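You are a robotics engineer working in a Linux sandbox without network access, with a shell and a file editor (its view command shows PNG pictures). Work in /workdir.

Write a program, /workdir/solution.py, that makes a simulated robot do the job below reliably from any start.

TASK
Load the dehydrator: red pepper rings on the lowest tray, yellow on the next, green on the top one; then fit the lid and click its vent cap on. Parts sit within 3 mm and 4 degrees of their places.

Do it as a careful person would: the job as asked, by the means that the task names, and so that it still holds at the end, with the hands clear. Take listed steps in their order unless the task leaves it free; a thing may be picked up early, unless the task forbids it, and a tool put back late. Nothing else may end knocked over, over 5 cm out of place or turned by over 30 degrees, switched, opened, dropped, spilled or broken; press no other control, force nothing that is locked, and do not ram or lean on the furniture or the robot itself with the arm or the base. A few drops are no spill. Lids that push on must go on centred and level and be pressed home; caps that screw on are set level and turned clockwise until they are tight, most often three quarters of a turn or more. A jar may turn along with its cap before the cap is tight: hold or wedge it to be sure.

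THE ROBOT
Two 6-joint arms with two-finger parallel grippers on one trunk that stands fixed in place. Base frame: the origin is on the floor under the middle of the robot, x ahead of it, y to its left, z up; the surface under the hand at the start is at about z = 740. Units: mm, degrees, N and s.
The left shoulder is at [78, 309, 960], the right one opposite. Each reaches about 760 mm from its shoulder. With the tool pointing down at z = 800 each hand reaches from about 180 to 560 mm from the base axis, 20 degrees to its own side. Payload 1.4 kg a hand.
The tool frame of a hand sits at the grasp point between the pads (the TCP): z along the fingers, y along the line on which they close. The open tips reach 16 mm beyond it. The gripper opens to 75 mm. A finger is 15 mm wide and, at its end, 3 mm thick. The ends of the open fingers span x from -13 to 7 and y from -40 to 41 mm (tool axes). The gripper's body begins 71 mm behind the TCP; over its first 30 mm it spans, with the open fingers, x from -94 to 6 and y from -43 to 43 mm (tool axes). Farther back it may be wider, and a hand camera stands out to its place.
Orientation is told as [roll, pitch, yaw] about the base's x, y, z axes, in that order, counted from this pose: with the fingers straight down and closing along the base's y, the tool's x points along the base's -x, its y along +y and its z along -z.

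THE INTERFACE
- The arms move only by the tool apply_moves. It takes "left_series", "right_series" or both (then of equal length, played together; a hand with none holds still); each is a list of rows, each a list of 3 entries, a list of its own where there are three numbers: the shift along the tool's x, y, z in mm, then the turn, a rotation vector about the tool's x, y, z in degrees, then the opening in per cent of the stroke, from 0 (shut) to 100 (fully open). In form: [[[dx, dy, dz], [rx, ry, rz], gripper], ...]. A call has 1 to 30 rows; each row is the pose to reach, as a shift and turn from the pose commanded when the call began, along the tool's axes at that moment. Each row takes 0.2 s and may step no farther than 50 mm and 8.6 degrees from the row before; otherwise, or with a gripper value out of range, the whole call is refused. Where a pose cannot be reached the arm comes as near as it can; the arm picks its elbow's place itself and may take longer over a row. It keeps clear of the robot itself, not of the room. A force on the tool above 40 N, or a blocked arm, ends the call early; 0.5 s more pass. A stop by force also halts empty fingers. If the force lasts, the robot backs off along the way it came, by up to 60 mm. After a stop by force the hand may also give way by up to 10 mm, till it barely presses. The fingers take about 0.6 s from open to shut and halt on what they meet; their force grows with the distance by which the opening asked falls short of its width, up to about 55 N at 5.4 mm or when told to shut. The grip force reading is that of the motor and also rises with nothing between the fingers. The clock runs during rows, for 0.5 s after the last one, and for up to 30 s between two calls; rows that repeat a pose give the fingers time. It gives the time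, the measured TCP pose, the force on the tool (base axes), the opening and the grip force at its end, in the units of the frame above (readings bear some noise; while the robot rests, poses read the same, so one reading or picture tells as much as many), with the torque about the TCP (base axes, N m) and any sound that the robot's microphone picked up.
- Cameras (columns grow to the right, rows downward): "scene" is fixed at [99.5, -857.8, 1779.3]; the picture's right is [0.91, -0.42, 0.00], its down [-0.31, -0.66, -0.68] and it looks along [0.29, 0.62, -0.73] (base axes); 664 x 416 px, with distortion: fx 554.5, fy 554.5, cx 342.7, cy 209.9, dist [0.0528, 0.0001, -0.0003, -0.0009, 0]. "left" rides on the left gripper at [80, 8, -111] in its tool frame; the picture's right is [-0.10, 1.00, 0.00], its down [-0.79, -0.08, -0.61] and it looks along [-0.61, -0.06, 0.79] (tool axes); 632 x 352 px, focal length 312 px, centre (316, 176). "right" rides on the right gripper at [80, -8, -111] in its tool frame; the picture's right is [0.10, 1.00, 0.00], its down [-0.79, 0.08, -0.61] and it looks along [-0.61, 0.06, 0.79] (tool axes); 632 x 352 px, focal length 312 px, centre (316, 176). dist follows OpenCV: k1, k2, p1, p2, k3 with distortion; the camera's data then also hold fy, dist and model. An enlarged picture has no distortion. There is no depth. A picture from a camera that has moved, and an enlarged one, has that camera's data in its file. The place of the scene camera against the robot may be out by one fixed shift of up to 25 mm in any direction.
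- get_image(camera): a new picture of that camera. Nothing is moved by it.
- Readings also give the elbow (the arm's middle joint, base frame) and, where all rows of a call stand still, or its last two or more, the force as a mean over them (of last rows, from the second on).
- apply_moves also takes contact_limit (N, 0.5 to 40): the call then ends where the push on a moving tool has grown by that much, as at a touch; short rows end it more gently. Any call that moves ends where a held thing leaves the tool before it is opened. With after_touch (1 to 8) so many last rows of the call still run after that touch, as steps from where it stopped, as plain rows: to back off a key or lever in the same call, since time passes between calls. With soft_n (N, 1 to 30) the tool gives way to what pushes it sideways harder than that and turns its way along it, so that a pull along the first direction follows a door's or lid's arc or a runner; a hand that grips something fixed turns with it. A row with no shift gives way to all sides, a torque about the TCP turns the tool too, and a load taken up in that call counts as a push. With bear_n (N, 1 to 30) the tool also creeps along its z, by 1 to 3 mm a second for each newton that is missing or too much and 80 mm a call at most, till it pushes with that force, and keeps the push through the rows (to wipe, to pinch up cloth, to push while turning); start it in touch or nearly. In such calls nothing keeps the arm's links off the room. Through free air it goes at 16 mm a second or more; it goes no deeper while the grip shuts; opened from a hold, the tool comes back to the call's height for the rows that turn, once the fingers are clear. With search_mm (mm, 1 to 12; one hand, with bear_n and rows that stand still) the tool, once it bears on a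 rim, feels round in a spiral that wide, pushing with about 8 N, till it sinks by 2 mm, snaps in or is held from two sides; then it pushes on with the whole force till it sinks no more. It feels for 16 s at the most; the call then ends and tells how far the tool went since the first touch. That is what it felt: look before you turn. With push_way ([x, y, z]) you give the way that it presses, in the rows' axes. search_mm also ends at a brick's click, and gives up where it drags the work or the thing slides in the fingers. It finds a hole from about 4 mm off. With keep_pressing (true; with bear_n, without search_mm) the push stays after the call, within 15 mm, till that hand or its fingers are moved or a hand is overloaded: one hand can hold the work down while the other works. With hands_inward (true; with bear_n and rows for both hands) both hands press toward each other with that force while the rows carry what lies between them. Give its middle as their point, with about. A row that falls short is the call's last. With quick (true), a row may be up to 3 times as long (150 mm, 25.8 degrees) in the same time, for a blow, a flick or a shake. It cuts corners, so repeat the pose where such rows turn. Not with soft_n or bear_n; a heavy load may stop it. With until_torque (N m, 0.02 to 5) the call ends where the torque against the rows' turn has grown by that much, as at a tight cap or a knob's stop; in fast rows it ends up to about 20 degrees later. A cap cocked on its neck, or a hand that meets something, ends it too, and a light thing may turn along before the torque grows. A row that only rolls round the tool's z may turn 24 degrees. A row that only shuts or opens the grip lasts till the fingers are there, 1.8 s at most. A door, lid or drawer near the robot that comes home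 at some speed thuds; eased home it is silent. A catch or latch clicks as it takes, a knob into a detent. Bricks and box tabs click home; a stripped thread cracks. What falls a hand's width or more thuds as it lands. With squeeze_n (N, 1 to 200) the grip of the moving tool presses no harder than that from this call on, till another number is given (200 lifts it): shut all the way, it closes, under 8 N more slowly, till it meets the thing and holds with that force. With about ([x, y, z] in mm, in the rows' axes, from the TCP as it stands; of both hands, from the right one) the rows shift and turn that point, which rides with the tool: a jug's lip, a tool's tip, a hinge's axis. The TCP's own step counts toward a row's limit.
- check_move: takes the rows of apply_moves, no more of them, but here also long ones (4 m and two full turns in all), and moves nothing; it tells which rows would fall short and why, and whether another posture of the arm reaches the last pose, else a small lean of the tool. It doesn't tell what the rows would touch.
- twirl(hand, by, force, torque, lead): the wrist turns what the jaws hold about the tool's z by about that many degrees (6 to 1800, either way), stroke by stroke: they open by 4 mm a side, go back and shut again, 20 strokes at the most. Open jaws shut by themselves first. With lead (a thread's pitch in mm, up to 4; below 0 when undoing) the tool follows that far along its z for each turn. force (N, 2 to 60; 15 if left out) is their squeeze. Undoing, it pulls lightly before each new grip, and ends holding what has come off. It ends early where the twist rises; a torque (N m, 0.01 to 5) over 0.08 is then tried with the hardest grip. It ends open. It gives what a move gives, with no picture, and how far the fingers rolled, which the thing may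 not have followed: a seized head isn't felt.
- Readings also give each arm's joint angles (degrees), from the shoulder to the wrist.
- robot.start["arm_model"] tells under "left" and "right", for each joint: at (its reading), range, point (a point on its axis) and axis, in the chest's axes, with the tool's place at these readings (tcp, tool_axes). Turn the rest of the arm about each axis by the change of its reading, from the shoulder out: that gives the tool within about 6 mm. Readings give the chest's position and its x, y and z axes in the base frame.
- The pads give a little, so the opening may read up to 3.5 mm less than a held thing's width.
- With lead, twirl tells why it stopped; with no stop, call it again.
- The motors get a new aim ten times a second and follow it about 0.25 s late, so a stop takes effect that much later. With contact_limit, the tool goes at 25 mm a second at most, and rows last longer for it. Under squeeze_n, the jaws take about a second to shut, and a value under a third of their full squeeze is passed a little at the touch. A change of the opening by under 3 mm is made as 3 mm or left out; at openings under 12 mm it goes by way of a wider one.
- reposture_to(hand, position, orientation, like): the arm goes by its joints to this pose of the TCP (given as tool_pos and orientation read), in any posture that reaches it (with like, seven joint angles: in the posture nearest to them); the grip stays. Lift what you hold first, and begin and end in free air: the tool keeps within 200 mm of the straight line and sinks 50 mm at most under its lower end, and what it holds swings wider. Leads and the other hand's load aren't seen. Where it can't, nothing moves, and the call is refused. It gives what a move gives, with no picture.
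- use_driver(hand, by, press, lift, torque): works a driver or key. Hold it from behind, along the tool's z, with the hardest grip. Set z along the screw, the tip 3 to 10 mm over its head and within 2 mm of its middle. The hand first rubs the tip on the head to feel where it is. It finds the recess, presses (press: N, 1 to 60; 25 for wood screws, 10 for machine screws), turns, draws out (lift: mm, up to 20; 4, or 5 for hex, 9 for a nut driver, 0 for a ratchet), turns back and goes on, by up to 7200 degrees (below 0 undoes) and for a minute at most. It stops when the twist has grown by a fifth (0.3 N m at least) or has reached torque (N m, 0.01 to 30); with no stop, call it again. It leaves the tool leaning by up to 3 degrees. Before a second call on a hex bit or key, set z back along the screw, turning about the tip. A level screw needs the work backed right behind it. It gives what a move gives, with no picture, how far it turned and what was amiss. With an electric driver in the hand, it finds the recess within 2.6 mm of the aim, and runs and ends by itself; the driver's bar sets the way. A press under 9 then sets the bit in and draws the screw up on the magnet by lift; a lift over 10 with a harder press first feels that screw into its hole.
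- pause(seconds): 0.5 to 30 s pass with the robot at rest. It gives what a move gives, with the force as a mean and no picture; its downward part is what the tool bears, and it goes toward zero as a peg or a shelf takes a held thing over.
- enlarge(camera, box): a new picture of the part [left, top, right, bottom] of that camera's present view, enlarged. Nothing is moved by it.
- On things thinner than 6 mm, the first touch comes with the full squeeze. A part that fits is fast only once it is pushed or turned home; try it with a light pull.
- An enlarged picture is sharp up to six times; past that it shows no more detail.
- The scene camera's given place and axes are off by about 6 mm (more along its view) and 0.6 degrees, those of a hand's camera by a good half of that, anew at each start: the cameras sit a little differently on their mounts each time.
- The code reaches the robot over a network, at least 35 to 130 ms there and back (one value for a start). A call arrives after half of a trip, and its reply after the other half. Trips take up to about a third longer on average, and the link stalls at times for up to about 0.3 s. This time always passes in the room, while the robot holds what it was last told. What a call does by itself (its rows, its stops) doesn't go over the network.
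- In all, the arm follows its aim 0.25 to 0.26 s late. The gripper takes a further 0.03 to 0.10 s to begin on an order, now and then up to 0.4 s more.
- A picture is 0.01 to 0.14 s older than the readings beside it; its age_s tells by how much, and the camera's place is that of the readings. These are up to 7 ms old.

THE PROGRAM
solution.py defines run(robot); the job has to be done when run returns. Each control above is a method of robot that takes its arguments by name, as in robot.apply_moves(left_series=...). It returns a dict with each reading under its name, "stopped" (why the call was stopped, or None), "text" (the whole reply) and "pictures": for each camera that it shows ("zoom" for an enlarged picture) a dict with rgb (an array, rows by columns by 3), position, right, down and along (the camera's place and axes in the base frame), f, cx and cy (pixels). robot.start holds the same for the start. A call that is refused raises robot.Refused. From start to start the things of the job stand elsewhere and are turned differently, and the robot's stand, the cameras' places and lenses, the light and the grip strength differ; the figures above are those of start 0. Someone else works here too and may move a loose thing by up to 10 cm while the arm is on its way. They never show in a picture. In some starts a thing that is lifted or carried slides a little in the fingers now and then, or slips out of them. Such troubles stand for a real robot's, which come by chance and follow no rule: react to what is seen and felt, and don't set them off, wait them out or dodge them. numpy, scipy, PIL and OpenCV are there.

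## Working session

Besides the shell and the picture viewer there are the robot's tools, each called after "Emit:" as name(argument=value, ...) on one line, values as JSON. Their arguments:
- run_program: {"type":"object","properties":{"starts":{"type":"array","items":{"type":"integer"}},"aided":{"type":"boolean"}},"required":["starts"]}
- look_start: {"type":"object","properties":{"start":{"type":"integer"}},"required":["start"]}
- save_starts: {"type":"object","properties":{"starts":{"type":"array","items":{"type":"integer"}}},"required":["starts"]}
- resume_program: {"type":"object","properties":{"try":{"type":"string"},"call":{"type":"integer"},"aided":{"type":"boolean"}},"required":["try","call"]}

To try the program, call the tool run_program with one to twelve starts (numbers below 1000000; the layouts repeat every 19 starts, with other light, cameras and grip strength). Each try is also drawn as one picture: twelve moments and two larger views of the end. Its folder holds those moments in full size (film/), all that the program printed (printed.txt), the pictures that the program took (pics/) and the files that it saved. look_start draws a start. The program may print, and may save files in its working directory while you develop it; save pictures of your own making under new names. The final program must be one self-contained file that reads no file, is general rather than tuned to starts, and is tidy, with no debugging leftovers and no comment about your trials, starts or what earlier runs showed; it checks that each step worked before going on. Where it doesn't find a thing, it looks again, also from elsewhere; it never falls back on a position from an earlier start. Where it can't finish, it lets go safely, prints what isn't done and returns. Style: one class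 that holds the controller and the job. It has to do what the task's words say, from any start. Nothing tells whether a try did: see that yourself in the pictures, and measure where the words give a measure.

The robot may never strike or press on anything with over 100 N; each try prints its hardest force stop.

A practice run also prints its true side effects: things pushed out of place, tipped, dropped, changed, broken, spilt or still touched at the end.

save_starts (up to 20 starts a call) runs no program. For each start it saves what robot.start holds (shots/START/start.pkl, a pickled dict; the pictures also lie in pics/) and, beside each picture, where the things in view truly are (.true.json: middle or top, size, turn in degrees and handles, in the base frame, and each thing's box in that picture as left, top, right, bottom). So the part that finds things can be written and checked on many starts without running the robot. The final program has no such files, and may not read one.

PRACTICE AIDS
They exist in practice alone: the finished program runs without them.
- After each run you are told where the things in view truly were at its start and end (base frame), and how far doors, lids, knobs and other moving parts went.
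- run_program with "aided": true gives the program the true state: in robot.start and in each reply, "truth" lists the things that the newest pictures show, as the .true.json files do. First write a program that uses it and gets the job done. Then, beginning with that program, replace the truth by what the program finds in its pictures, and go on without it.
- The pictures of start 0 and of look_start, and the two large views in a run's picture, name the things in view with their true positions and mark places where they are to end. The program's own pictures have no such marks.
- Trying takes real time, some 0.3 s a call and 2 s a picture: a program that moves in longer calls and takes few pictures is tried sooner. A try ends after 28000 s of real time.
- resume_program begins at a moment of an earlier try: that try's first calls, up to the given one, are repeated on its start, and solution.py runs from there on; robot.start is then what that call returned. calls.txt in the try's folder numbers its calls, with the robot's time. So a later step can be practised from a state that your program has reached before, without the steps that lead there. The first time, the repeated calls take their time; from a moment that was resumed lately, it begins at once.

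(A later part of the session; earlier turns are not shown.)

```bash
cd /workdir && ls && cat mk.sh && wc -l src/* && cat dev/dbg.py dev/full.py
```

```text
__pycache__
dev
mk.sh
pics
runs
shots
solution.py
src
start0
#!/bin/bash
# usage: mk.sh [experiment [checkpoint file]]
cd /workdir; cat src/[a-y]_*.py > solution.py
if [ -n "$1" ]; then cat dev/dbg.py >> solution.py
  if [ -n "$2" ]; then python3 -c "
import sys,base64,pickle
b=open('$2','rb').read();print('import base64;STATE=base64.b64decode(%r)'%base64.b64encode(b));print('call',pickle.loads(b)['ncall'],file=sys.stderr)" >> solution.py; fi
  cat dev/$1.py >> solution.py
else cat src/z_*.py >> solution.py; fi
python3 -m py_compile solution.py && echo built
  101 src/a_head.py
   15 src/b_0init.py
   70 src/b_kin.py
  258 src/c_see.py
  132 src/c_see2.py
  125 src/d_move.py
   99 src/e_0plan.py
   42 src/e_cal.py
   29 src/e_cal2.py
  101 src/f_track.py
  114 src/g_grip.py
  153 src/h_stack.py
  194 src/i_hand.py
  149 src/j_job.py
    3 src/z_run.py
 1585 total


# ======== development only
import pickle, time, os
from PIL import Image
np.set_printoptions(precision=2, suppress=True, linewidth=200)
LOG = open('log.txt', 'w')
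def say(*a): print(*a, file=LOG, flush=True)
def kind_of(t):
    n = t['name']; return ([k for k in COUNT if k in n.split()[-1] or (k in COLOURS and n.startswith(k))] + [''])[0]
class Spy:
    limit = 1350
    def __init__(s, r, n=0): s.r = r; s.start = r.start; s.Refused = r.Refused; s.n = n; s.pics = 0; s.last = r.start; s.truth = r.start.get('truth'); s.time = 0
    def __getattr__(s, k):
        f = getattr(s.r, k)
        def call(**kw):
            s.n += 1; out = f(**kw); s.last = out; s.time = out.get('time_s', s.time)
            if out.get('truth'): s.truth = out['truth']
            if s.n == s.limit: raise Trouble('call limit')
            for a in ('left', 'right'):
                F = np.linalg.norm(out.get(a + '_wrist_force', 0))
                if F > 22 and k == 'apply_moves' and a + '_series' in kw: say('    force', s.n, a, np.array(out[a + '_wrist_force']), 'joints', out.get(a + '_joint angles'))
            if out.get('stopped'): say('  !! STOPPED', s.n, k, out['stopped'])
            extra = [l for l in out.get('text', '').split('\n') if l.strip() and not l.startswith(('left_', 'right_', 'chest', 'time', 'head pan'))]
            if k in ('apply_moves', 'pause') and (ALLTEXT or any(w in out.get('text', '') for w in ('as far as', 'sound', 'heard', 'click', 'thud'))): say('  !! TEXT', s.n, k, extra)
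            return out
        return call
class Dbg(DehydratorJob):
    tag = ''
    def __init__(self, robot, state=None):
        if state is None: super().__init__(Spy(robot)); return
        d = pickle.loads(state); self.snapped = False; self.gauge = None; self.drift = np.zeros(3); self.table = np.array([[170, -340], [860, 870.]]); vars(self).update(d); self.robot = Spy(robot, d['ncall'])
        self.outlines = {kind: self.outline(kind) for kind in COUNT}
    def checkpoint(self, name):
        keep = [a.sights for a in self.arms]
        for a in self.arms: a.sights = [0] * len(a.sights)
        pickle.dump({**{k: v for k, v in vars(self).items() if k not in ('robot', 'outlines')}, 'ncall': self.robot.n}, open('ck_%s.pkl' % name, 'wb'))
        for a, k in zip(self.arms, keep): a.sights = k
        say('CHECKPOINT', name, 'call', self.robot.n, 'time', self.robot.time)
    def view_of(self, arm, picture):
        v = super().view_of(arm, picture); r = self.robot; r.pics += 1; v.id = r.pics
        pickle.dump(dict(pic={k: x for k, x in picture.items() if k != 'rgb'}, png=cv2.imencode('.png', picture['rgb'])[1],
                         arm=Record(**{k: x for k, x in vars(arm).items() if k not in ('sights',)}), nsights=len(arm.sights),
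                         things=self.things, stack=self.stack, board=self.board,
                         truth=r.last.get('truth'), tag=self.tag, call=r.n), open('v%03d.pkl' % r.pics, 'wb'))
        return v
    def true(self, kind, near):
        c = [t for t in (self.robot.truth or []) if kind_of(t) == kind]
        if not c: return None
        t = min(c, key=lambda t: np.linalg.norm(np.array(t['centre']) + HEIGHT[kind] / 2 * UP - near))
        return Record(pos=np.array(t['centre']) + HEIGHT[kind] / 2 * UP, yaw=t['yaw'], tilt=t['tilt'])
    def show(self, t):
        return '%s %s yaw %.1f lean %.1f' % (t.kind, t.pos.round(1), self.heading(self.level(t.rot)[:, 0]) / DEG, self.lean(t.rot) / DEG)
    def locate(self, view, thing, reach, *a, **k):
        f = super().locate(view, thing, reach, *a, **k); self.last_fit = f; return f
    def refit(self, view, thing, *a, **k):
        p0 = thing.pos; ok = super().refit(view, thing, *a, **k); f = self.last_fit; t = self.true(thing.kind, thing.pos)
        say('   refit v%d' % view.id, self.show(thing), 'd', (f.pos - p0).round(1), 'm %.2f s %.2f' % (f.match, f.shown), '' if ok else 'FAIL', t and ('| true %s %s %s' % (t.pos, t.yaw, t.tilt)) or '')
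        return ok
    def settle(self, arm, pos, rot, *a, **k):
        n = self.robot.n; m = super().settle(arm, pos, rot, *a, **k)
        say('   settle', m, 'moves', (self.pose(arm)[0] - pos).round(1), (self.vector(self.pose(arm)[1] @ rot.T) / DEG).round(1)); return m
    def set_grip(self, arm, opening, **k):
        super().set_grip(arm, opening, **k); say('   grip', self.robot.n, opening, '->', arm.opening, self.robot.last.get(arm.name + '_grip_force'))
    def follow(self, arm, path, pace=1.0, **kw):
        q0 = self.angles(arm); ok = super().follow(arm, path, pace, **kw)
        prev = path[-2] if len(path) > 1 else q0
        if VERBOSE or not ok: say('    mv', self.robot.n, arm.name[0], 'dq', ((path[-1] - prev) / DEG).round(1), 'err', (self.angles(arm) - path[-1]) / DEG, 'xyz', (self.pose(arm)[0] - self.forward(arm, path[-1])[0]).round(1), '' if ok else 'FAIL')
        return ok
def _trace(name):
    f = getattr(DehydratorJob, name)
    def g(self, *a, **k):
        say('>' + name, self.robot.n, *[self.show(x) if hasattr(x, 'kind') else getattr(x, 'name', x if isinstance(x, str) else 'cost %.1f tilt %.0f' % (x.cost, np.arccos(-x.rot[2, 2]) / DEG) if hasattr(x, 'cost') else '') for x in a])
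        self.tag = name; r = f(self, *a, **k)
        if name in ('take', 'inspect', 'seat', 'guide', 'click_on', 'rehearse', 'relay', 'set_down', 'in_place') and not r: say('<' + name, 'FAILED')
        if name in ('add_part', 'add_rings', 'clear_base'): self.checkpoint('%d_%s' % (len(self.stack), name))
        if name == 'survey': self.checkpoint('survey'); say('table', self.table.ravel(), 'card', self.card_foot, 'board', self.board.round().ravel()); [say('  thing', self.show(t)) for t in self.things]
        if name == 'measure_drift': t = self.true(self.stack[-1].kind, self.stack[-1].pos); b = self.true('base', self.base.pos); say('<drift', self.stack[-1].kind, self.drift[:2], t and b and (t.pos - b.pos)[:2])
        if name == 'check_rings': say('<check_rings empty', len(r))
        return r
    setattr(Dbg, name, g)
for _n in 'nudge measure_drift in_place take inspect seat guide click_on relay drag set_down set_aside check_rings check_part rehearse survey add_part add_rings clear_base'.split(): _trace(_n)
VERBOSE = False
ALLTEXT = False
STATE = None
def run(robot):
    x = Dbg(robot); x.work(); say('END', x.robot.n, x.robot.time, time.process_time())
```

```bash
cd /workdir && cat src/a_head.py src/b_0init.py src/b_kin.py src/c_see.py
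```

```text
"""Loads a food dehydrator: three trays of pepper rings, the lid and its vent cap.

Lengths are in mm and angles in radians. A pose is a position and a rotation matrix in the robot's
base frame; the position of a thing is the middle of its top. "True" poses and joint angles are the
readings corrected by the calibration that the program makes from its own pictures.
"""
import itertools
from functools import partial
from types import SimpleNamespace as Record

import cv2
import numpy as np
from scipy.optimize import least_squares
from scipy.spatial.transform import Rotation

DEG = np.pi / 180
UP = np.array([0.0, 0.0, 1.0])
DOWN = np.diag([-1.0, 1.0, -1.0])

# The arms. Joints: turn, shoulder, elbow bend, wrist pitch, wrist side tilt, roll.
SHOULDER_OUT, SHOULDER_Z, UPPER_ARM, FOREARM, WRIST_LINK = 20.0, 960.0, 264.0, 252.24, 74.0
WRIST_TO_TCP = np.array([44.0, 0.0, 166.3])
JOINT_LOW = np.array([-140, -85, 8, -250, -85, -116]) * DEG
JOINT_HIGH = np.array([140, 115, 158, -80, 85, 116]) * DEG
LEAST_BEND = 17 * DEG
BACKLASH, CREEP = np.array([0.11, 0.04, 0.02, 0.03, 0.04, 0.1]) * DEG, 0.9 * DEG
FRICTION_BAND = np.array([[-0.4, -1.3, -1.0, -0.75, -0.65, -0.8], [0.4, 1.75, 1.1, 0.85, 0.65, 0.85]]) * DEG
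JERK = np.array([0.07, 0.15, 0.2, 0.13, 0.08, 0.09]) * DEG
PLATFORM_X, PLATFORM_Z, SHOULDER_RADIUS = 166.0, 869.0, 55.0
STROKE = 75.0
FINGERTIP = np.array([6.0, STROKE / 2, 16.0])
# What calibration finds: joint offsets, the camera's shift and turn and three sags.
ERROR_SPREAD = np.r_[[2.5 * DEG] * 6, [4.0] * 3, [0.35 * DEG] * 3, [0.8 * DEG] * 3]

# The things.
TABLE_Z, BOARD_Z, CARD_HALF_WIDTH = 740.0, 750.0, 225.0
COLOURS = ('red', 'yellow', 'green')
COUNT = dict(base=1, tray=3, red=4, yellow=4, green=4, lid=1, cap=1)
NAMES = dict(tray='tray', lid='lid', cap='vent cap', **{colour: colour + ' pepper ring' for colour in COLOURS})
HEIGHT = dict(base=62.0, tray=34.0, red=16.0, yellow=16.0, green=16.0, lid=38.5, cap=18.0)
RADIUS = dict(base=106.0, tray=100.0, red=28.0, yellow=28.0, green=28.0, lid=100.0, cap=22.0)
SYMMETRY = dict(base=90 * DEG, tray=10 * DEG, red=90 * DEG, yellow=90 * DEG, green=90 * DEG, lid=10 * DEG, cap=45 * DEG)
LOOSE = ('tray', *COLOURS, 'lid', 'cap')
# How each kind is held: the opening to take it with, how deep the fingertips reach below its top,
# the squeeze in N and the most that the fingers may lean when it is put in its place.
RING_GRIP = Record(opening=72.0, depth=12.5, squeeze=6, most_tilt=35 * DEG, step=15 * DEG)
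GRIPS = dict(red=RING_GRIP, yellow=RING_GRIP, green=RING_GRIP,
             tray=Record(opening=56.0, depth=26.0, squeeze=30, most_tilt=30 * DEG, step=10 * DEG),
             lid=Record(opening=56.0, depth=16.0, squeeze=30, most_tilt=25 * DEG, step=10 * DEG),
             cap=Record(opening=62.0, depth=14.0, squeeze=25, most_tilt=15 * DEG, step=15 * DEG))
WIDTH = dict(tray=34.0, red=53.0, yellow=53.0, green=53.0, lid=34.0, cap=43.0)
TILTS = np.arange(-30, 56, 5) * DEG
HOVER = 40.0
LEAST_VOTES = dict(tray=0.3, lid=0.18)
LEAST_MATCH = dict(base=0.6, tray=0.6, red=0.45, yellow=0.45, green=0.45, lid=0.55, cap=0.6)
GRID_DEPTH, HUB_DEPTH, PLATE_DEPTH, RING_PLACE = 30.1, 7.7, 27.6, 55.0
# How high the top of a part stands over the top of the one that it is fitted to, and how deep it goes in.
RISE, ENGAGE = dict(tray=27.0, lid=31.0, cap=6.0), dict(tray=7.5, lid=8.0, cap=12.0)
# How deep under the top of the stack a thing that has come to lie on it has its foot.
FOOT_DEPTH = dict(tray=4.0, lid=4.5, cap=21.0, **dict.fromkeys(COLOURS, GRID_DEPTH))
# Where a fingertip stands to drag a thing: so far from its middle, so deep under its top.
DRAGS = dict(red=(0, 9), yellow=(0, 9), green=(0, 9), tray=(68, 14), lid=(70, PLATE_DEPTH))
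HANDY = 11.0
PRESS_FORCES = (16, 22, 28)
MOST_SHIFT, MOST_TURN, MOST_DRIFT, PLAY = 3.0, 4 * DEG, 1.3, 1.6
# The label on the base's front: depths under the rim on it and on the wall beside it, and half its width.
LABEL_DEPTHS, LABEL_HALF_ANGLE = ((-22, -32, -42), (-13, -52)), 30 * DEG

# A pepper ring's outer and inner edges as (radius at the four notches, bulge of the lobes, height).
RING_EDGES = ((24.3, 3.3, 0), (19.55, 2.9, 0), (23.2, 3.3, -16), (19.35, 2.9, -16))

# Circular edges as (radius, height, brighter side, bluer side), where +1 is the outer side and 0 either.
RIM = [(100.1, 0, -1, 0), (96.85, 0, 1, 0)]
CIRCLES = dict(
    base=RIM + [(12 + 9 * k + 4 * j, -8.8, 2 * j - 1, 0) for k in range(9) for j in (0, 1)],
    tray=RIM + [(17.1, -HUB_DEPTH, -1, 0), (12.85, -HUB_DEPTH, 1, 0)]
    + [(27 + 10.5 * k + 1.13 * j, -GRID_DEPTH, -j, 0) for k in range(6) for j in (-1, 1)],
    lid=[(17.8, 0, 0, 0), (12.85, 0, 0, 0), (16.9, -24.7, 0, 0), (100.2, -PLATE_DEPTH, 0, -1), (100.2, -32.5, 0, -1)],
    cap=[(21.5, -2.3, 0, 0), (21.4, -18.1, 0, 0)])
# The edges of one of the eight dark slots on the cap, as points and normals in plan view.
SLOT = [(x, 1.07 * y, 0, y) for x in (7.5, 10, 12.5, 14.5) for y in (-1, 1)] + [(6, 0, -1, 0), (16.1, 0, 1, 0)]

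# The room that things take, as hollow cylinders (inner radius, outer radius, top).
SOLIDS = dict(tray=[(92, 100, 0), (0, 17.2, -HUB_DEPTH), (0, 100, -GRID_DEPTH)], lid=[(0, 17.8, 0), (0, 100, -PLATE_DEPTH)])

# Views for calibration as (distance, turn, tilt, side tilt), and patches of the table to search.
CALIBRATION_VIEWS = dict(
    left=[(350, 0, 0, 0), (330, 50, 10, 0), (340, 25, 25, 0), (260, 0, -10, 0), (340, -25, 25, 0), (330, -50, 10, 0),
          (260, 0, 5, 20), (260, 0, 5, -20), (300, 0, 30, 0)],
    right=[(400, 0, 10, 0), (420, 25, 15, 0), (480, 0, 30, 0), (420, -25, 15, 0), (350, 0, 20, 0), (450, 0, 20, 15),
           (450, 0, 20, -15), (400, 0, 40, 0)])
PATCHES = np.array([(x, y, BOARD_Z) for y in (620, 300, 0, -280) for x in (300, 480, 660)])


class Trouble(Exception):
    """A step that cannot be done."""


class DehydratorJob:
    """The controller of both arms, and the job."""

    def __init__(self, robot):
        self.robot = robot
        self.left, self.right = self.arms = [
            Record(name=name, axis=np.array([60.0, y, 0.0]), q=None, command=None, grip=STROKE, held=None, sights=[],
                   slack=np.zeros(6), band=FRICTION_BAND.copy(), errors=0 * ERROR_SPREAD, tips=None, shift=np.zeros(3), white=np.ones(3, 'f4'))
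            for name, y in (('left', 300.0), ('right', -300.0))]
        self.snapped = False
        self.read(robot.start)
        for arm in self.arms:
            arm.camera = self.camera_of(arm, robot.start['pictures'][arm.name])
        self.outlines = {kind: self.outline(kind) for kind in COUNT}
        self.things, self.stack = [], []
        self.base = self.board = self.table = self.card_foot = self.gauge = None
        self.drift = np.zeros(3)

    # ---------------------------------------------------------------- geometry

    @staticmethod
    def turn(axis, angle):
        """Rotation matrices about a coordinate axis (0, 1 or 2), for any array of angles."""
        angle = np.asarray(angle, float)
        i, j = (axis + 1) % 3, (axis + 2) % 3
        rot = np.zeros(angle.shape + (3, 3))
        rot[..., axis, axis] = 1
        rot[..., i, i] = rot[..., j, j] = np.cos(angle)
        rot[..., j, i] = np.sin(angle)
        rot[..., i, j] = -np.sin(angle)
        return rot

    @staticmethod
    def matrix(vector):
        return Rotation.from_rotvec(vector).as_matrix()

    @staticmethod
    def vector(rot):
        return Rotation.from_matrix(rot).as_rotvec()

    @staticmethod
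    def wrap(angle, period=2 * np.pi):
        return (angle + period / 2) % period - period / 2

    @staticmethod
    def gap(a, b):
        """Distance in plan view."""
        return np.linalg.norm(np.asarray(a)[..., :2] - np.asarray(b)[..., :2], axis=-1)

    @staticmethod
    def heading(vector):
        return np.arctan2(vector[..., 1], vector[..., 0])

    @staticmethod
    def lean(rot):
        return np.arccos(np.clip(rot[2, 2], -1, 1))

    def level(self, rot):
        """The rotation that is left when the lean is taken out."""
        return self.turn(2, np.arctan2(rot[1, 0] - rot[0, 1], rot[0, 0] + rot[1, 1]))

    def tool_axes(self, heading, tilt):
        """The fingers point down, leaning by tilt toward heading, and close across it."""
        return self.turn(2, heading) @ self.turn(1, -np.asarray(tilt)) @ DOWN

    def forward(self, arm, q):
        """Tool poses for joint angles."""
        fore, pitch = q[..., 1] + q[..., 2], q[..., 1:4].sum(-1)
        out = SHOULDER_OUT + UPPER_ARM * np.sin(q[..., 1]) + FOREARM * np.sin(fore) - WRIST_LINK * np.sin(pitch)
        z = SHOULDER_Z + UPPER_ARM * np.cos(q[..., 1]) + FOREARM * np.cos(fore) - WRIST_LINK * np.cos(pitch)
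        wrist = arm.axis + np.stack([out * np.cos(q[..., 0]), out * np.sin(q[..., 0]), z], -1)
        rot = self.turn(2, q[..., 0]) @ self.turn(1, pitch) @ self.turn(0, q[..., 4]) @ self.turn(2, q[..., 5]) @ DOWN
        return wrist + rot @ WRIST_TO_TCP, rot

    def inverse(self, arm, pos, rot, least_bend=0.0):
        """Joint angles for tool poses; a pose out of reach gets the least bend of the elbow."""
        wrist = pos - rot @ WRIST_TO_TCP - arm.axis
        turn = self.heading(wrist)
        m = self.turn(2, -turn) @ rot @ DOWN
        pitch = np.arctan2(m[..., 0, 2], m[..., 2, 2])
        out = np.hypot(wrist[..., 0], wrist[..., 1]) + WRIST_LINK * np.sin(pitch) - SHOULDER_OUT
        up = wrist[..., 2] + WRIST_LINK * np.cos(pitch) - SHOULDER_Z
        bend = np.arccos(np.clip((out ** 2 + up ** 2 - UPPER_ARM ** 2 - FOREARM ** 2) / (2 * UPPER_ARM * FOREARM),
                                 -1, np.cos(least_bend)))
        shoulder = np.arctan2(out, up) - np.arctan2(FOREARM * np.sin(bend), UPPER_ARM + FOREARM * np.cos(bend))
        side, roll = -np.arcsin(np.clip(m[..., 1, 2], -1, 1)), np.arctan2(m[..., 1, 0], m[..., 1, 1])
        return np.stack([turn, shoulder, bend, pitch - shoulder - bend, side, roll], -1)

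    # ---------------------------------------------------------------- pictures

    def look(self, arm, at=None, radius=0.0):
        """A picture of the hand's camera, enlarged about a point if one is given."""
        box = None if at is None else self.zoom_box(arm, at, radius)
        reply = self.robot.enlarge(camera=arm.name, box=box) if box else self.robot.get_image(camera=arm.name)
        self.read(reply)
        return self.view_of(arm, reply['pictures']['zoom' if box else arm.name])

    def zoom_box(self, arm, at, radius):
        view = self.place_camera(Record(arm=arm, q=arm.q, slack=arm.slack, f=arm.camera.f, centre=arm.camera.centre))
        height, width = arm.camera.shape
        around = np.linspace(0, 2 * np.pi, 16)
        pixels = self.project(view, at + radius * np.c_[np.cos(around), np.sin(around), 0 * around])
        size = np.array([width, height]) * max(1 / 6, (np.ptp(pixels, axis=0) / (width, height)).max())
        if size[0] > 0.85 * width:
            return None
        corner = np.clip((pixels.min(0) + pixels.max(0) - size) / 2, 0, (width, height) - size)
        return [int(v) for v in (*corner, *(corner + size))]

    def camera_of(self, arm, picture):
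        """A camera's data, with its place told in the tool's frame."""
        pos, rot = self.forward(arm, arm.q)
        left, _, right = np.linalg.svd(np.array([picture['right'], picture['down'], picture['along']]).T)
        return Record(mount=rot.T @ (picture['position'] - pos), axes=rot.T @ left @ right, **self.lens(picture))

    @staticmethod
    def lens(picture):
        return dict(f=picture['f'], centre=np.array([picture['cx'], picture['cy']]) - 0.5, shape=picture['rgb'].shape[:2])

    def view_of(self, arm, picture):
        view = Record(arm=arm, q=arm.q, slack=arm.slack, opening=arm.opening, **self.lens(picture))
        view.rgb = cv2.GaussianBlur(picture['rgb'].astype('f4'), (0, 0), 0.7) * arm.white
        view.grey = view.rgb.mean(2)
        view.tones = np.dstack([view.grey, 100 * np.log((view.rgb[..., 2] + 6) / (view.rgb[..., 0] + 6))])
        self.place_camera(view)
        rays = (np.dstack([*np.meshgrid(*map(np.arange, view.shape[::-1])), np.full(view.shape, view.f)]) - (*view.centre, 0)) @ view.rot.T
        drop = min(PLATFORM_Z - view.pos[2], 0)
        view.free = np.float32(view.pos[0] + rays[..., 0] * drop / np.minimum(rays[..., 2], -1) > PLATFORM_X)
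        for part in self.gripper_parts(view.opening, 2.0 if arm.sights else 6.0):
            cv2.fillConvexPoly(view.free, cv2.convexHull(self.project(view, view.tcp + part @ view.tool.T).astype('i4')), 0)
        return view

    def place_camera(self, view, errors=None):
        """Gives the view the true poses of its tool and camera."""
        errors = view.arm.errors if errors is None else errors
        view.tcp, view.tool = self.forward(view.arm, view.q + self.bias(errors, view.q) - BACKLASH * view.slack)
        view.pos = view.tcp + view.tool @ (view.arm.camera.mount + errors[6:9])
        view.rot = view.tool @ self.matrix(errors[9:12]) @ view.arm.camera.axes
        return view

    @staticmethod
    def gripper_parts(opening, margin):
        """Corner points, in the tool's frame, of convex pieces that cover the gripper."""
        half = opening / 2
        parts = [[(x, y, z) for x in (-94, 6 + margin) for y in (-half - 30, half + 30) for z in (margin - 71, -100)]]
        cuts = [(16 + margin, -6, 3), (-10, -22, 6), (-35, -48, 17), (-68, -94, 35)]
        for side, upper in itertools.product((-1, 1), range(3)):
            parts.append([(x, side * y, z) for z, back, thick in cuts[upper:upper + 2]
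                          for x in (back - margin, 6 + margin) for y in (half - margin, half + thick + margin)])
        return [np.array(part, float) for part in parts]

    @staticmethod
    def project(view, points):
        local = (points - view.pos) @ view.rot
        return local[..., :2] / np.maximum(local[..., 2:], 5) * view.f + view.centre

    @staticmethod
    def sample(image, pixels):
        shape = pixels.shape[:-1] + image.shape[2:]
        if not pixels.size:
            return np.zeros(shape, 'f4')
        grid = np.clip(pixels, -99, 9999).reshape(-1, pixels.shape[-2], 2).astype('f4')
        return cv2.remap(image, grid, None, cv2.INTER_LINEAR).reshape(shape)

    def plan_view(self, view, image, centre, half, step):
        """The picture as seen from above at the height of centre, and which of its cells are in sight."""
        line = np.arange(-half, half + step / 2, step)
        cells = centre + np.stack([*np.meshgrid(line, line), np.zeros((len(line),) * 2)], -1)
        pixels = self.project(view, cells)
        return self.sample(image, pixels), self.sample(view.free, pixels) > 0.99, cells

    # ---------------------------------------------------------------- fitting outlines to pictures

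    def outline(self, kind):
        """Edge points of a thing as rows of position, outward normal, brighter side and bluer side."""
        rows = []
        if kind in COLOURS:
            angle = np.arange(2.5, 360, 5) * DEG
            for notch, bulge, z in RING_EDGES:
                radius, rise = notch + bulge * abs(np.sin(2 * angle)), 2 * bulge * np.cos(2 * angle) * np.sign(np.sin(2 * angle))
                facing = angle - np.arctan2(rise, radius)
                rows.append(np.c_[radius * np.cos(angle), radius * np.sin(angle), z + 0 * angle,
                                  np.cos(facing), np.sin(facing), np.zeros((len(angle), 3))])
        for radius, z, *sides in CIRCLES.get(kind, ()):
            angle = np.linspace(0, 2 * np.pi, int(np.clip(1.5 * radius, 40, 120)), endpoint=False)
            normal = np.c_[np.cos(angle), np.sin(angle), 0 * angle]
            rows.append(np.c_[radius * normal + z * UP, normal, np.tile(sides, (len(angle), 1))])
        if kind == 'cap':
            slot = np.array([(x, y, 0, *normal, 0, 1, 0) for x, y, *normal in SLOT], float)
            rows += [np.c_[slot[:, :3] @ rot, slot[:, 3:6] @ rot, slot[:, 6:]] for rot in self.turn(2, np.arange(8) * 45 * DEG)]
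        return np.vstack(rows)

    def in_sight(self, view, thing, points):
        """Those edge points that are not behind the thing's own wall or hub."""
        def passes(z):
            return np.hypot(*(points[:, :2] + (z - depth) / (eye[2] - depth) * (eye[:2] - points[:, :2])).T)

        eye, depth = (view.pos - thing.pos) @ thing.rot, points[:, 2:3]
        facing = ((eye - points[:, :3]) * points[:, 3:6]).sum(1)
        if thing.kind in COLOURS:
            seen = np.where(np.hypot(*points[:, :2].T) > 22.7, facing > 0.2 * eye[2], passes(0) < 18)
        elif thing.kind in ('lid', 'cap'):
            seen = (points[:, 2] > -9) | ((facing > 8) != (points[:, 2] == -PLATE_DEPTH))
        else:
            seen = passes(0) < 95
        if thing.kind == 'tray':
            seen &= (np.min([passes(z) for z in (-8, -16, -24)], 0) > 19) | (points[:, 2] > -9)
        return points[seen | (points[:, 2] > -1)]

    def slope(self, view, pixels, across, sides):
        """How strongly the picture changes across an edge, in the sense that the edge should have."""
        signed, slope = sides.any(-1), 0
        if signed.any():
            slope = ((self.sample(view.tones, pixels + 0.6 * across) - self.sample(view.tones, pixels - 0.6 * across)) * sides).sum(-1)
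        if signed.all():
            return slope
        ahead, behind = self.sample(view.rgb, pixels + 0.6 * across), self.sample(view.rgb, pixels - 0.6 * across)
        change = ahead - behind
        either = 180 * np.linalg.norm(change - 0.65 * change.mean(-1, keepdims=True), axis=-1) / ((ahead + behind).mean(-1) + 50)
        return np.where(signed, slope, either)

    def edge_frame(self, view, pos, rot, points):
        """Pixels of edge points, unit vectors across the edges, and pixels per mm along these."""
        place = pos[..., None, :] + points[:, :3] @ np.swapaxes(rot, -1, -2)
        normal = points[:, 3:6] @ np.swapaxes(rot, -1, -2)
        pixels = self.project(view, place)
        across = (self.project(view, place + np.cross(normal, rot[..., None, :, 2])) - pixels)[..., ::-1] * (1, -1)
        across /= np.linalg.norm(across, axis=-1, keepdims=True) + 1e-9
        scale = ((self.project(view, place + normal) - pixels) * across).sum(-1)
        return pixels, across * np.sign(scale)[..., None], abs(scale)

    def find_edges(self, view, thing, points, reach):
        """The best edge within reach (mm) of each point; tells which were in view and which were found."""
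        pixels, across, scale = self.edge_frame(view, thing.pos, thing.rot, points)
        window = np.maximum(reach * scale, 1.5)[:, None]
        steps = np.linspace(-1, 1, 2 * int(np.clip(2 * window.max(), 4, 30)) + 1) * (window + 0.5)
        line = pixels[:, None] + steps[..., None] * across[:, None]
        slope = self.slope(view, line, across[:, None], points[:, None, 6:])
        seen = self.sample(view.free, line).min(1) > 0.99
        best = np.clip((slope * np.exp(-0.5 * (steps / window) ** 2)).argmax(1), 1, steps.shape[1] - 2)
        row = np.arange(len(points))
        before, peak, after = (slope[row, best + k] for k in (-1, 0, 1))
        curve = np.minimum(before - 2 * peak + after, -1e-6)
        shift = steps[row, best] + np.clip(0.5 * (before - after) / curve, -1, 1) * (steps[:, 1] - steps[:, 0])
        return pixels + shift[:, None] * across, across, seen, seen & (peak > 1.5) & (curve < -1e-5)

    def best_pose(self, view, thing, shifts, turns, within=np.inf):
        """The thing moved by that shift and turn (of two equally long lists) which meets the most edges."""
        points = self.in_sight(view, thing, self.outlines[thing.kind])
        points = points[np.hypot(points[:, 0], points[:, 1]) < within]
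        points = points[::1 + len(points) // 250]
        pos, rot = thing.pos + shifts, self.matrix(turns) @ thing.rot
        pixels, across, _ = self.edge_frame(view, pos, rot, points)
        best = (np.tanh(self.slope(view, pixels, across, points[:, 6:]) / 20) * self.sample(view.free, pixels)).sum(1).argmax()
        return Record(kind=thing.kind, pos=pos[best], rot=rot[best])

    def fit(self, view, start, reaches, prior=None, spread=(30, 10 * DEG)):
        """Fits a thing's outline to the picture, keeping its height and lean near the prior's by spread.

        The result tells the share of the edge points in view that fit, and the share in view."""
        prior = prior or start
        thing = Record(kind=start.kind, pos=start.pos, rot=start.rot, match=0.0, shown=0.0)
        stiffness = np.diag(1 / np.array([50, 50, spread[0], spread[1], spread[1], 1 if start.kind in COLOURS + ('cap',) else 1e-3]) ** 2)
        for reach in reaches:
            points = self.in_sight(view, thing, self.outlines[thing.kind])
            found, across, seen, good = self.find_edges(view, thing, points, reach)
            if good.sum() < 15:
                thing.match = 0.0
                return thing
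            found, across, local = found[good], across[good], points[good, :3]
            pixel = max(1.0, view.f / view.arm.camera.f) ** 0.5
            for _ in range(4):
                lever = local @ thing.rot.T
                pixels = self.project(view, thing.pos + lever)
                miss = ((pixels - found) * across).sum(1)
                moves = np.stack([((self.project(view, thing.pos + lever + 0.1 * axis) - pixels) * across).sum(1) * 10
                                  for axis in np.eye(3)], 1)
                moves = np.c_[moves, np.cross(lever, moves)]
                noise = max(1.5 * np.median(abs(miss)), 0.3 * pixel)
                weight = min(1.0, 30 / len(miss)) / (noise ** 2 + miss ** 2)
                offset = np.r_[thing.pos - prior.pos, self.vector(thing.rot @ prior.rot.T)]
                step = -np.linalg.solve(moves.T @ (moves * weight[:, None]) + stiffness,
                                        moves.T @ (weight * miss) + stiffness @ offset)
                thing.pos, thing.rot = thing.pos + step[:3], self.matrix(step[3:]) @ thing.rot
            thing.match, thing.shown = (abs(miss) < 0.7 * pixel).sum() / seen.sum(), seen.mean()
        return thing

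    @staticmethod
    def peaks(score, count, apart):
        score = score.copy()
        for _ in range(count):
            row, column = np.unravel_index(score.argmax(), score.shape)
            yield row, column, score[row, column]
            cv2.circle(score, (int(column), int(row)), int(apart), -1e9, -1)

    def round_centres(self, view, centre, half, inner, outer, count):
        """Places about which the edges between two radii run in circles."""
        step = 1.0 if outer < 30 else 1.5
        plan, seen, cells = self.plan_view(view, view.grey, centre, half + outer, step)
        plan = np.log(cv2.GaussianBlur(plan, (0, 0), 0.7) + 25)
        edge = cv2.Sobel(plan, -1, 1, 0) + 1j * cv2.Sobel(plan, -1, 0, 1)
        edge = edge ** 2 / (abs(edge) ** 2 + 0.04) * cv2.erode(seen.astype('u1'), np.ones((5, 5)))
        line = np.arange(-int(outer / step), int(outer / step) + 1) * step
        ray = line[None] + 1j * line[:, None]
        kernel = ray ** 2 / (abs(ray) + 0.1) ** 3 * (abs(ray) >= inner) * (abs(ray) <= outer)
        score = cv2.filter2D(edge.real, -1, kernel.real) + cv2.filter2D(edge.imag, -1, kernel.imag)
        score[self.gap(cells, centre) > half] = -1e9
        return [cells[row, column] for row, column, _ in self.peaks(score, count, 2 * outer / 3 / step)]

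    def follow_circles(self, view, middle):
        """Refines the middle and lean of the base's deck so that the edges on it run in circles."""
        rows, columns = np.nonzero(cv2.erode(view.free, np.ones((5, 5))))
        slope = np.stack([cv2.Scharr(view.grey, -1, *order)[rows, columns] for order in ((1, 0), (0, 1))], 1)
        pixels, strength = np.c_[columns, rows] - view.centre, np.linalg.norm(slope, axis=1) + 1e-6
        rays = np.c_[pixels, np.full(len(rows), view.f)] @ view.rot.T
        planes = np.c_[slope, -(slope * pixels).sum(1) / view.f] @ view.rot.T

        def spokes(x, chosen):
            centre, normal = middle + (x[0], x[1], 0), self.matrix([x[2], x[3], 0])[:, 2]
            depth = (centre - view.pos) @ normal / np.minimum(rays[chosen] @ normal, -1e-3)
            return view.pos + rays[chosen] * depth[:, None] - centre, np.cross(planes[chosen], normal)

        def misses(x, chosen):
            spoke, tangent = spokes(x, chosen)
            return (spoke * tangent).sum(1) / np.linalg.norm(spoke, axis=1) / np.linalg.norm(tangent, axis=1)

        x, strong = np.zeros(4), np.flatnonzero(strength > 100)
        for tolerance in (0.3, 0.1, 0.04):
            near = strong[abs(np.linalg.norm(spokes(x, strong)[0], axis=1) - 48) < 36]
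            if len(near) < 200:
                break
            near = near[strength[near] > np.median(strength[near])]
            x = least_squares(misses, x, args=(near[::1 + len(near) // 800],), loss='cauchy', f_scale=tolerance,
                              bounds=([-60, -60, -0.25, -0.25], [60, 60, 0.25, 0.25]), x_scale=[1, 1, 0.01, 0.01], max_nfev=15).x
        return middle + (x[0], x[1], 0), self.matrix([x[2], x[3], 0])

    def find_base(self, view, centre, half):
        """The base by the rings on its deck; works with a camera that is not yet calibrated."""
        for middle in self.round_centres(view, centre - 8.8 * UP, half, 24, 84, 3):
            middle, rot = self.follow_circles(view, middle)
            shifts = (middle - view.pos) * np.linspace(-0.2, 0.2, 61)[:, None]
            guess = self.best_pose(view, Record(kind='base', pos=middle + 8.8 * rot[:, 2], rot=rot), shifts, 0 * shifts)
            base = self.fit(view, guess, (3, 3, 2, 1.5))
            if base.match > 0.75 and base.shown > 0.4:
                return base
        return None
```

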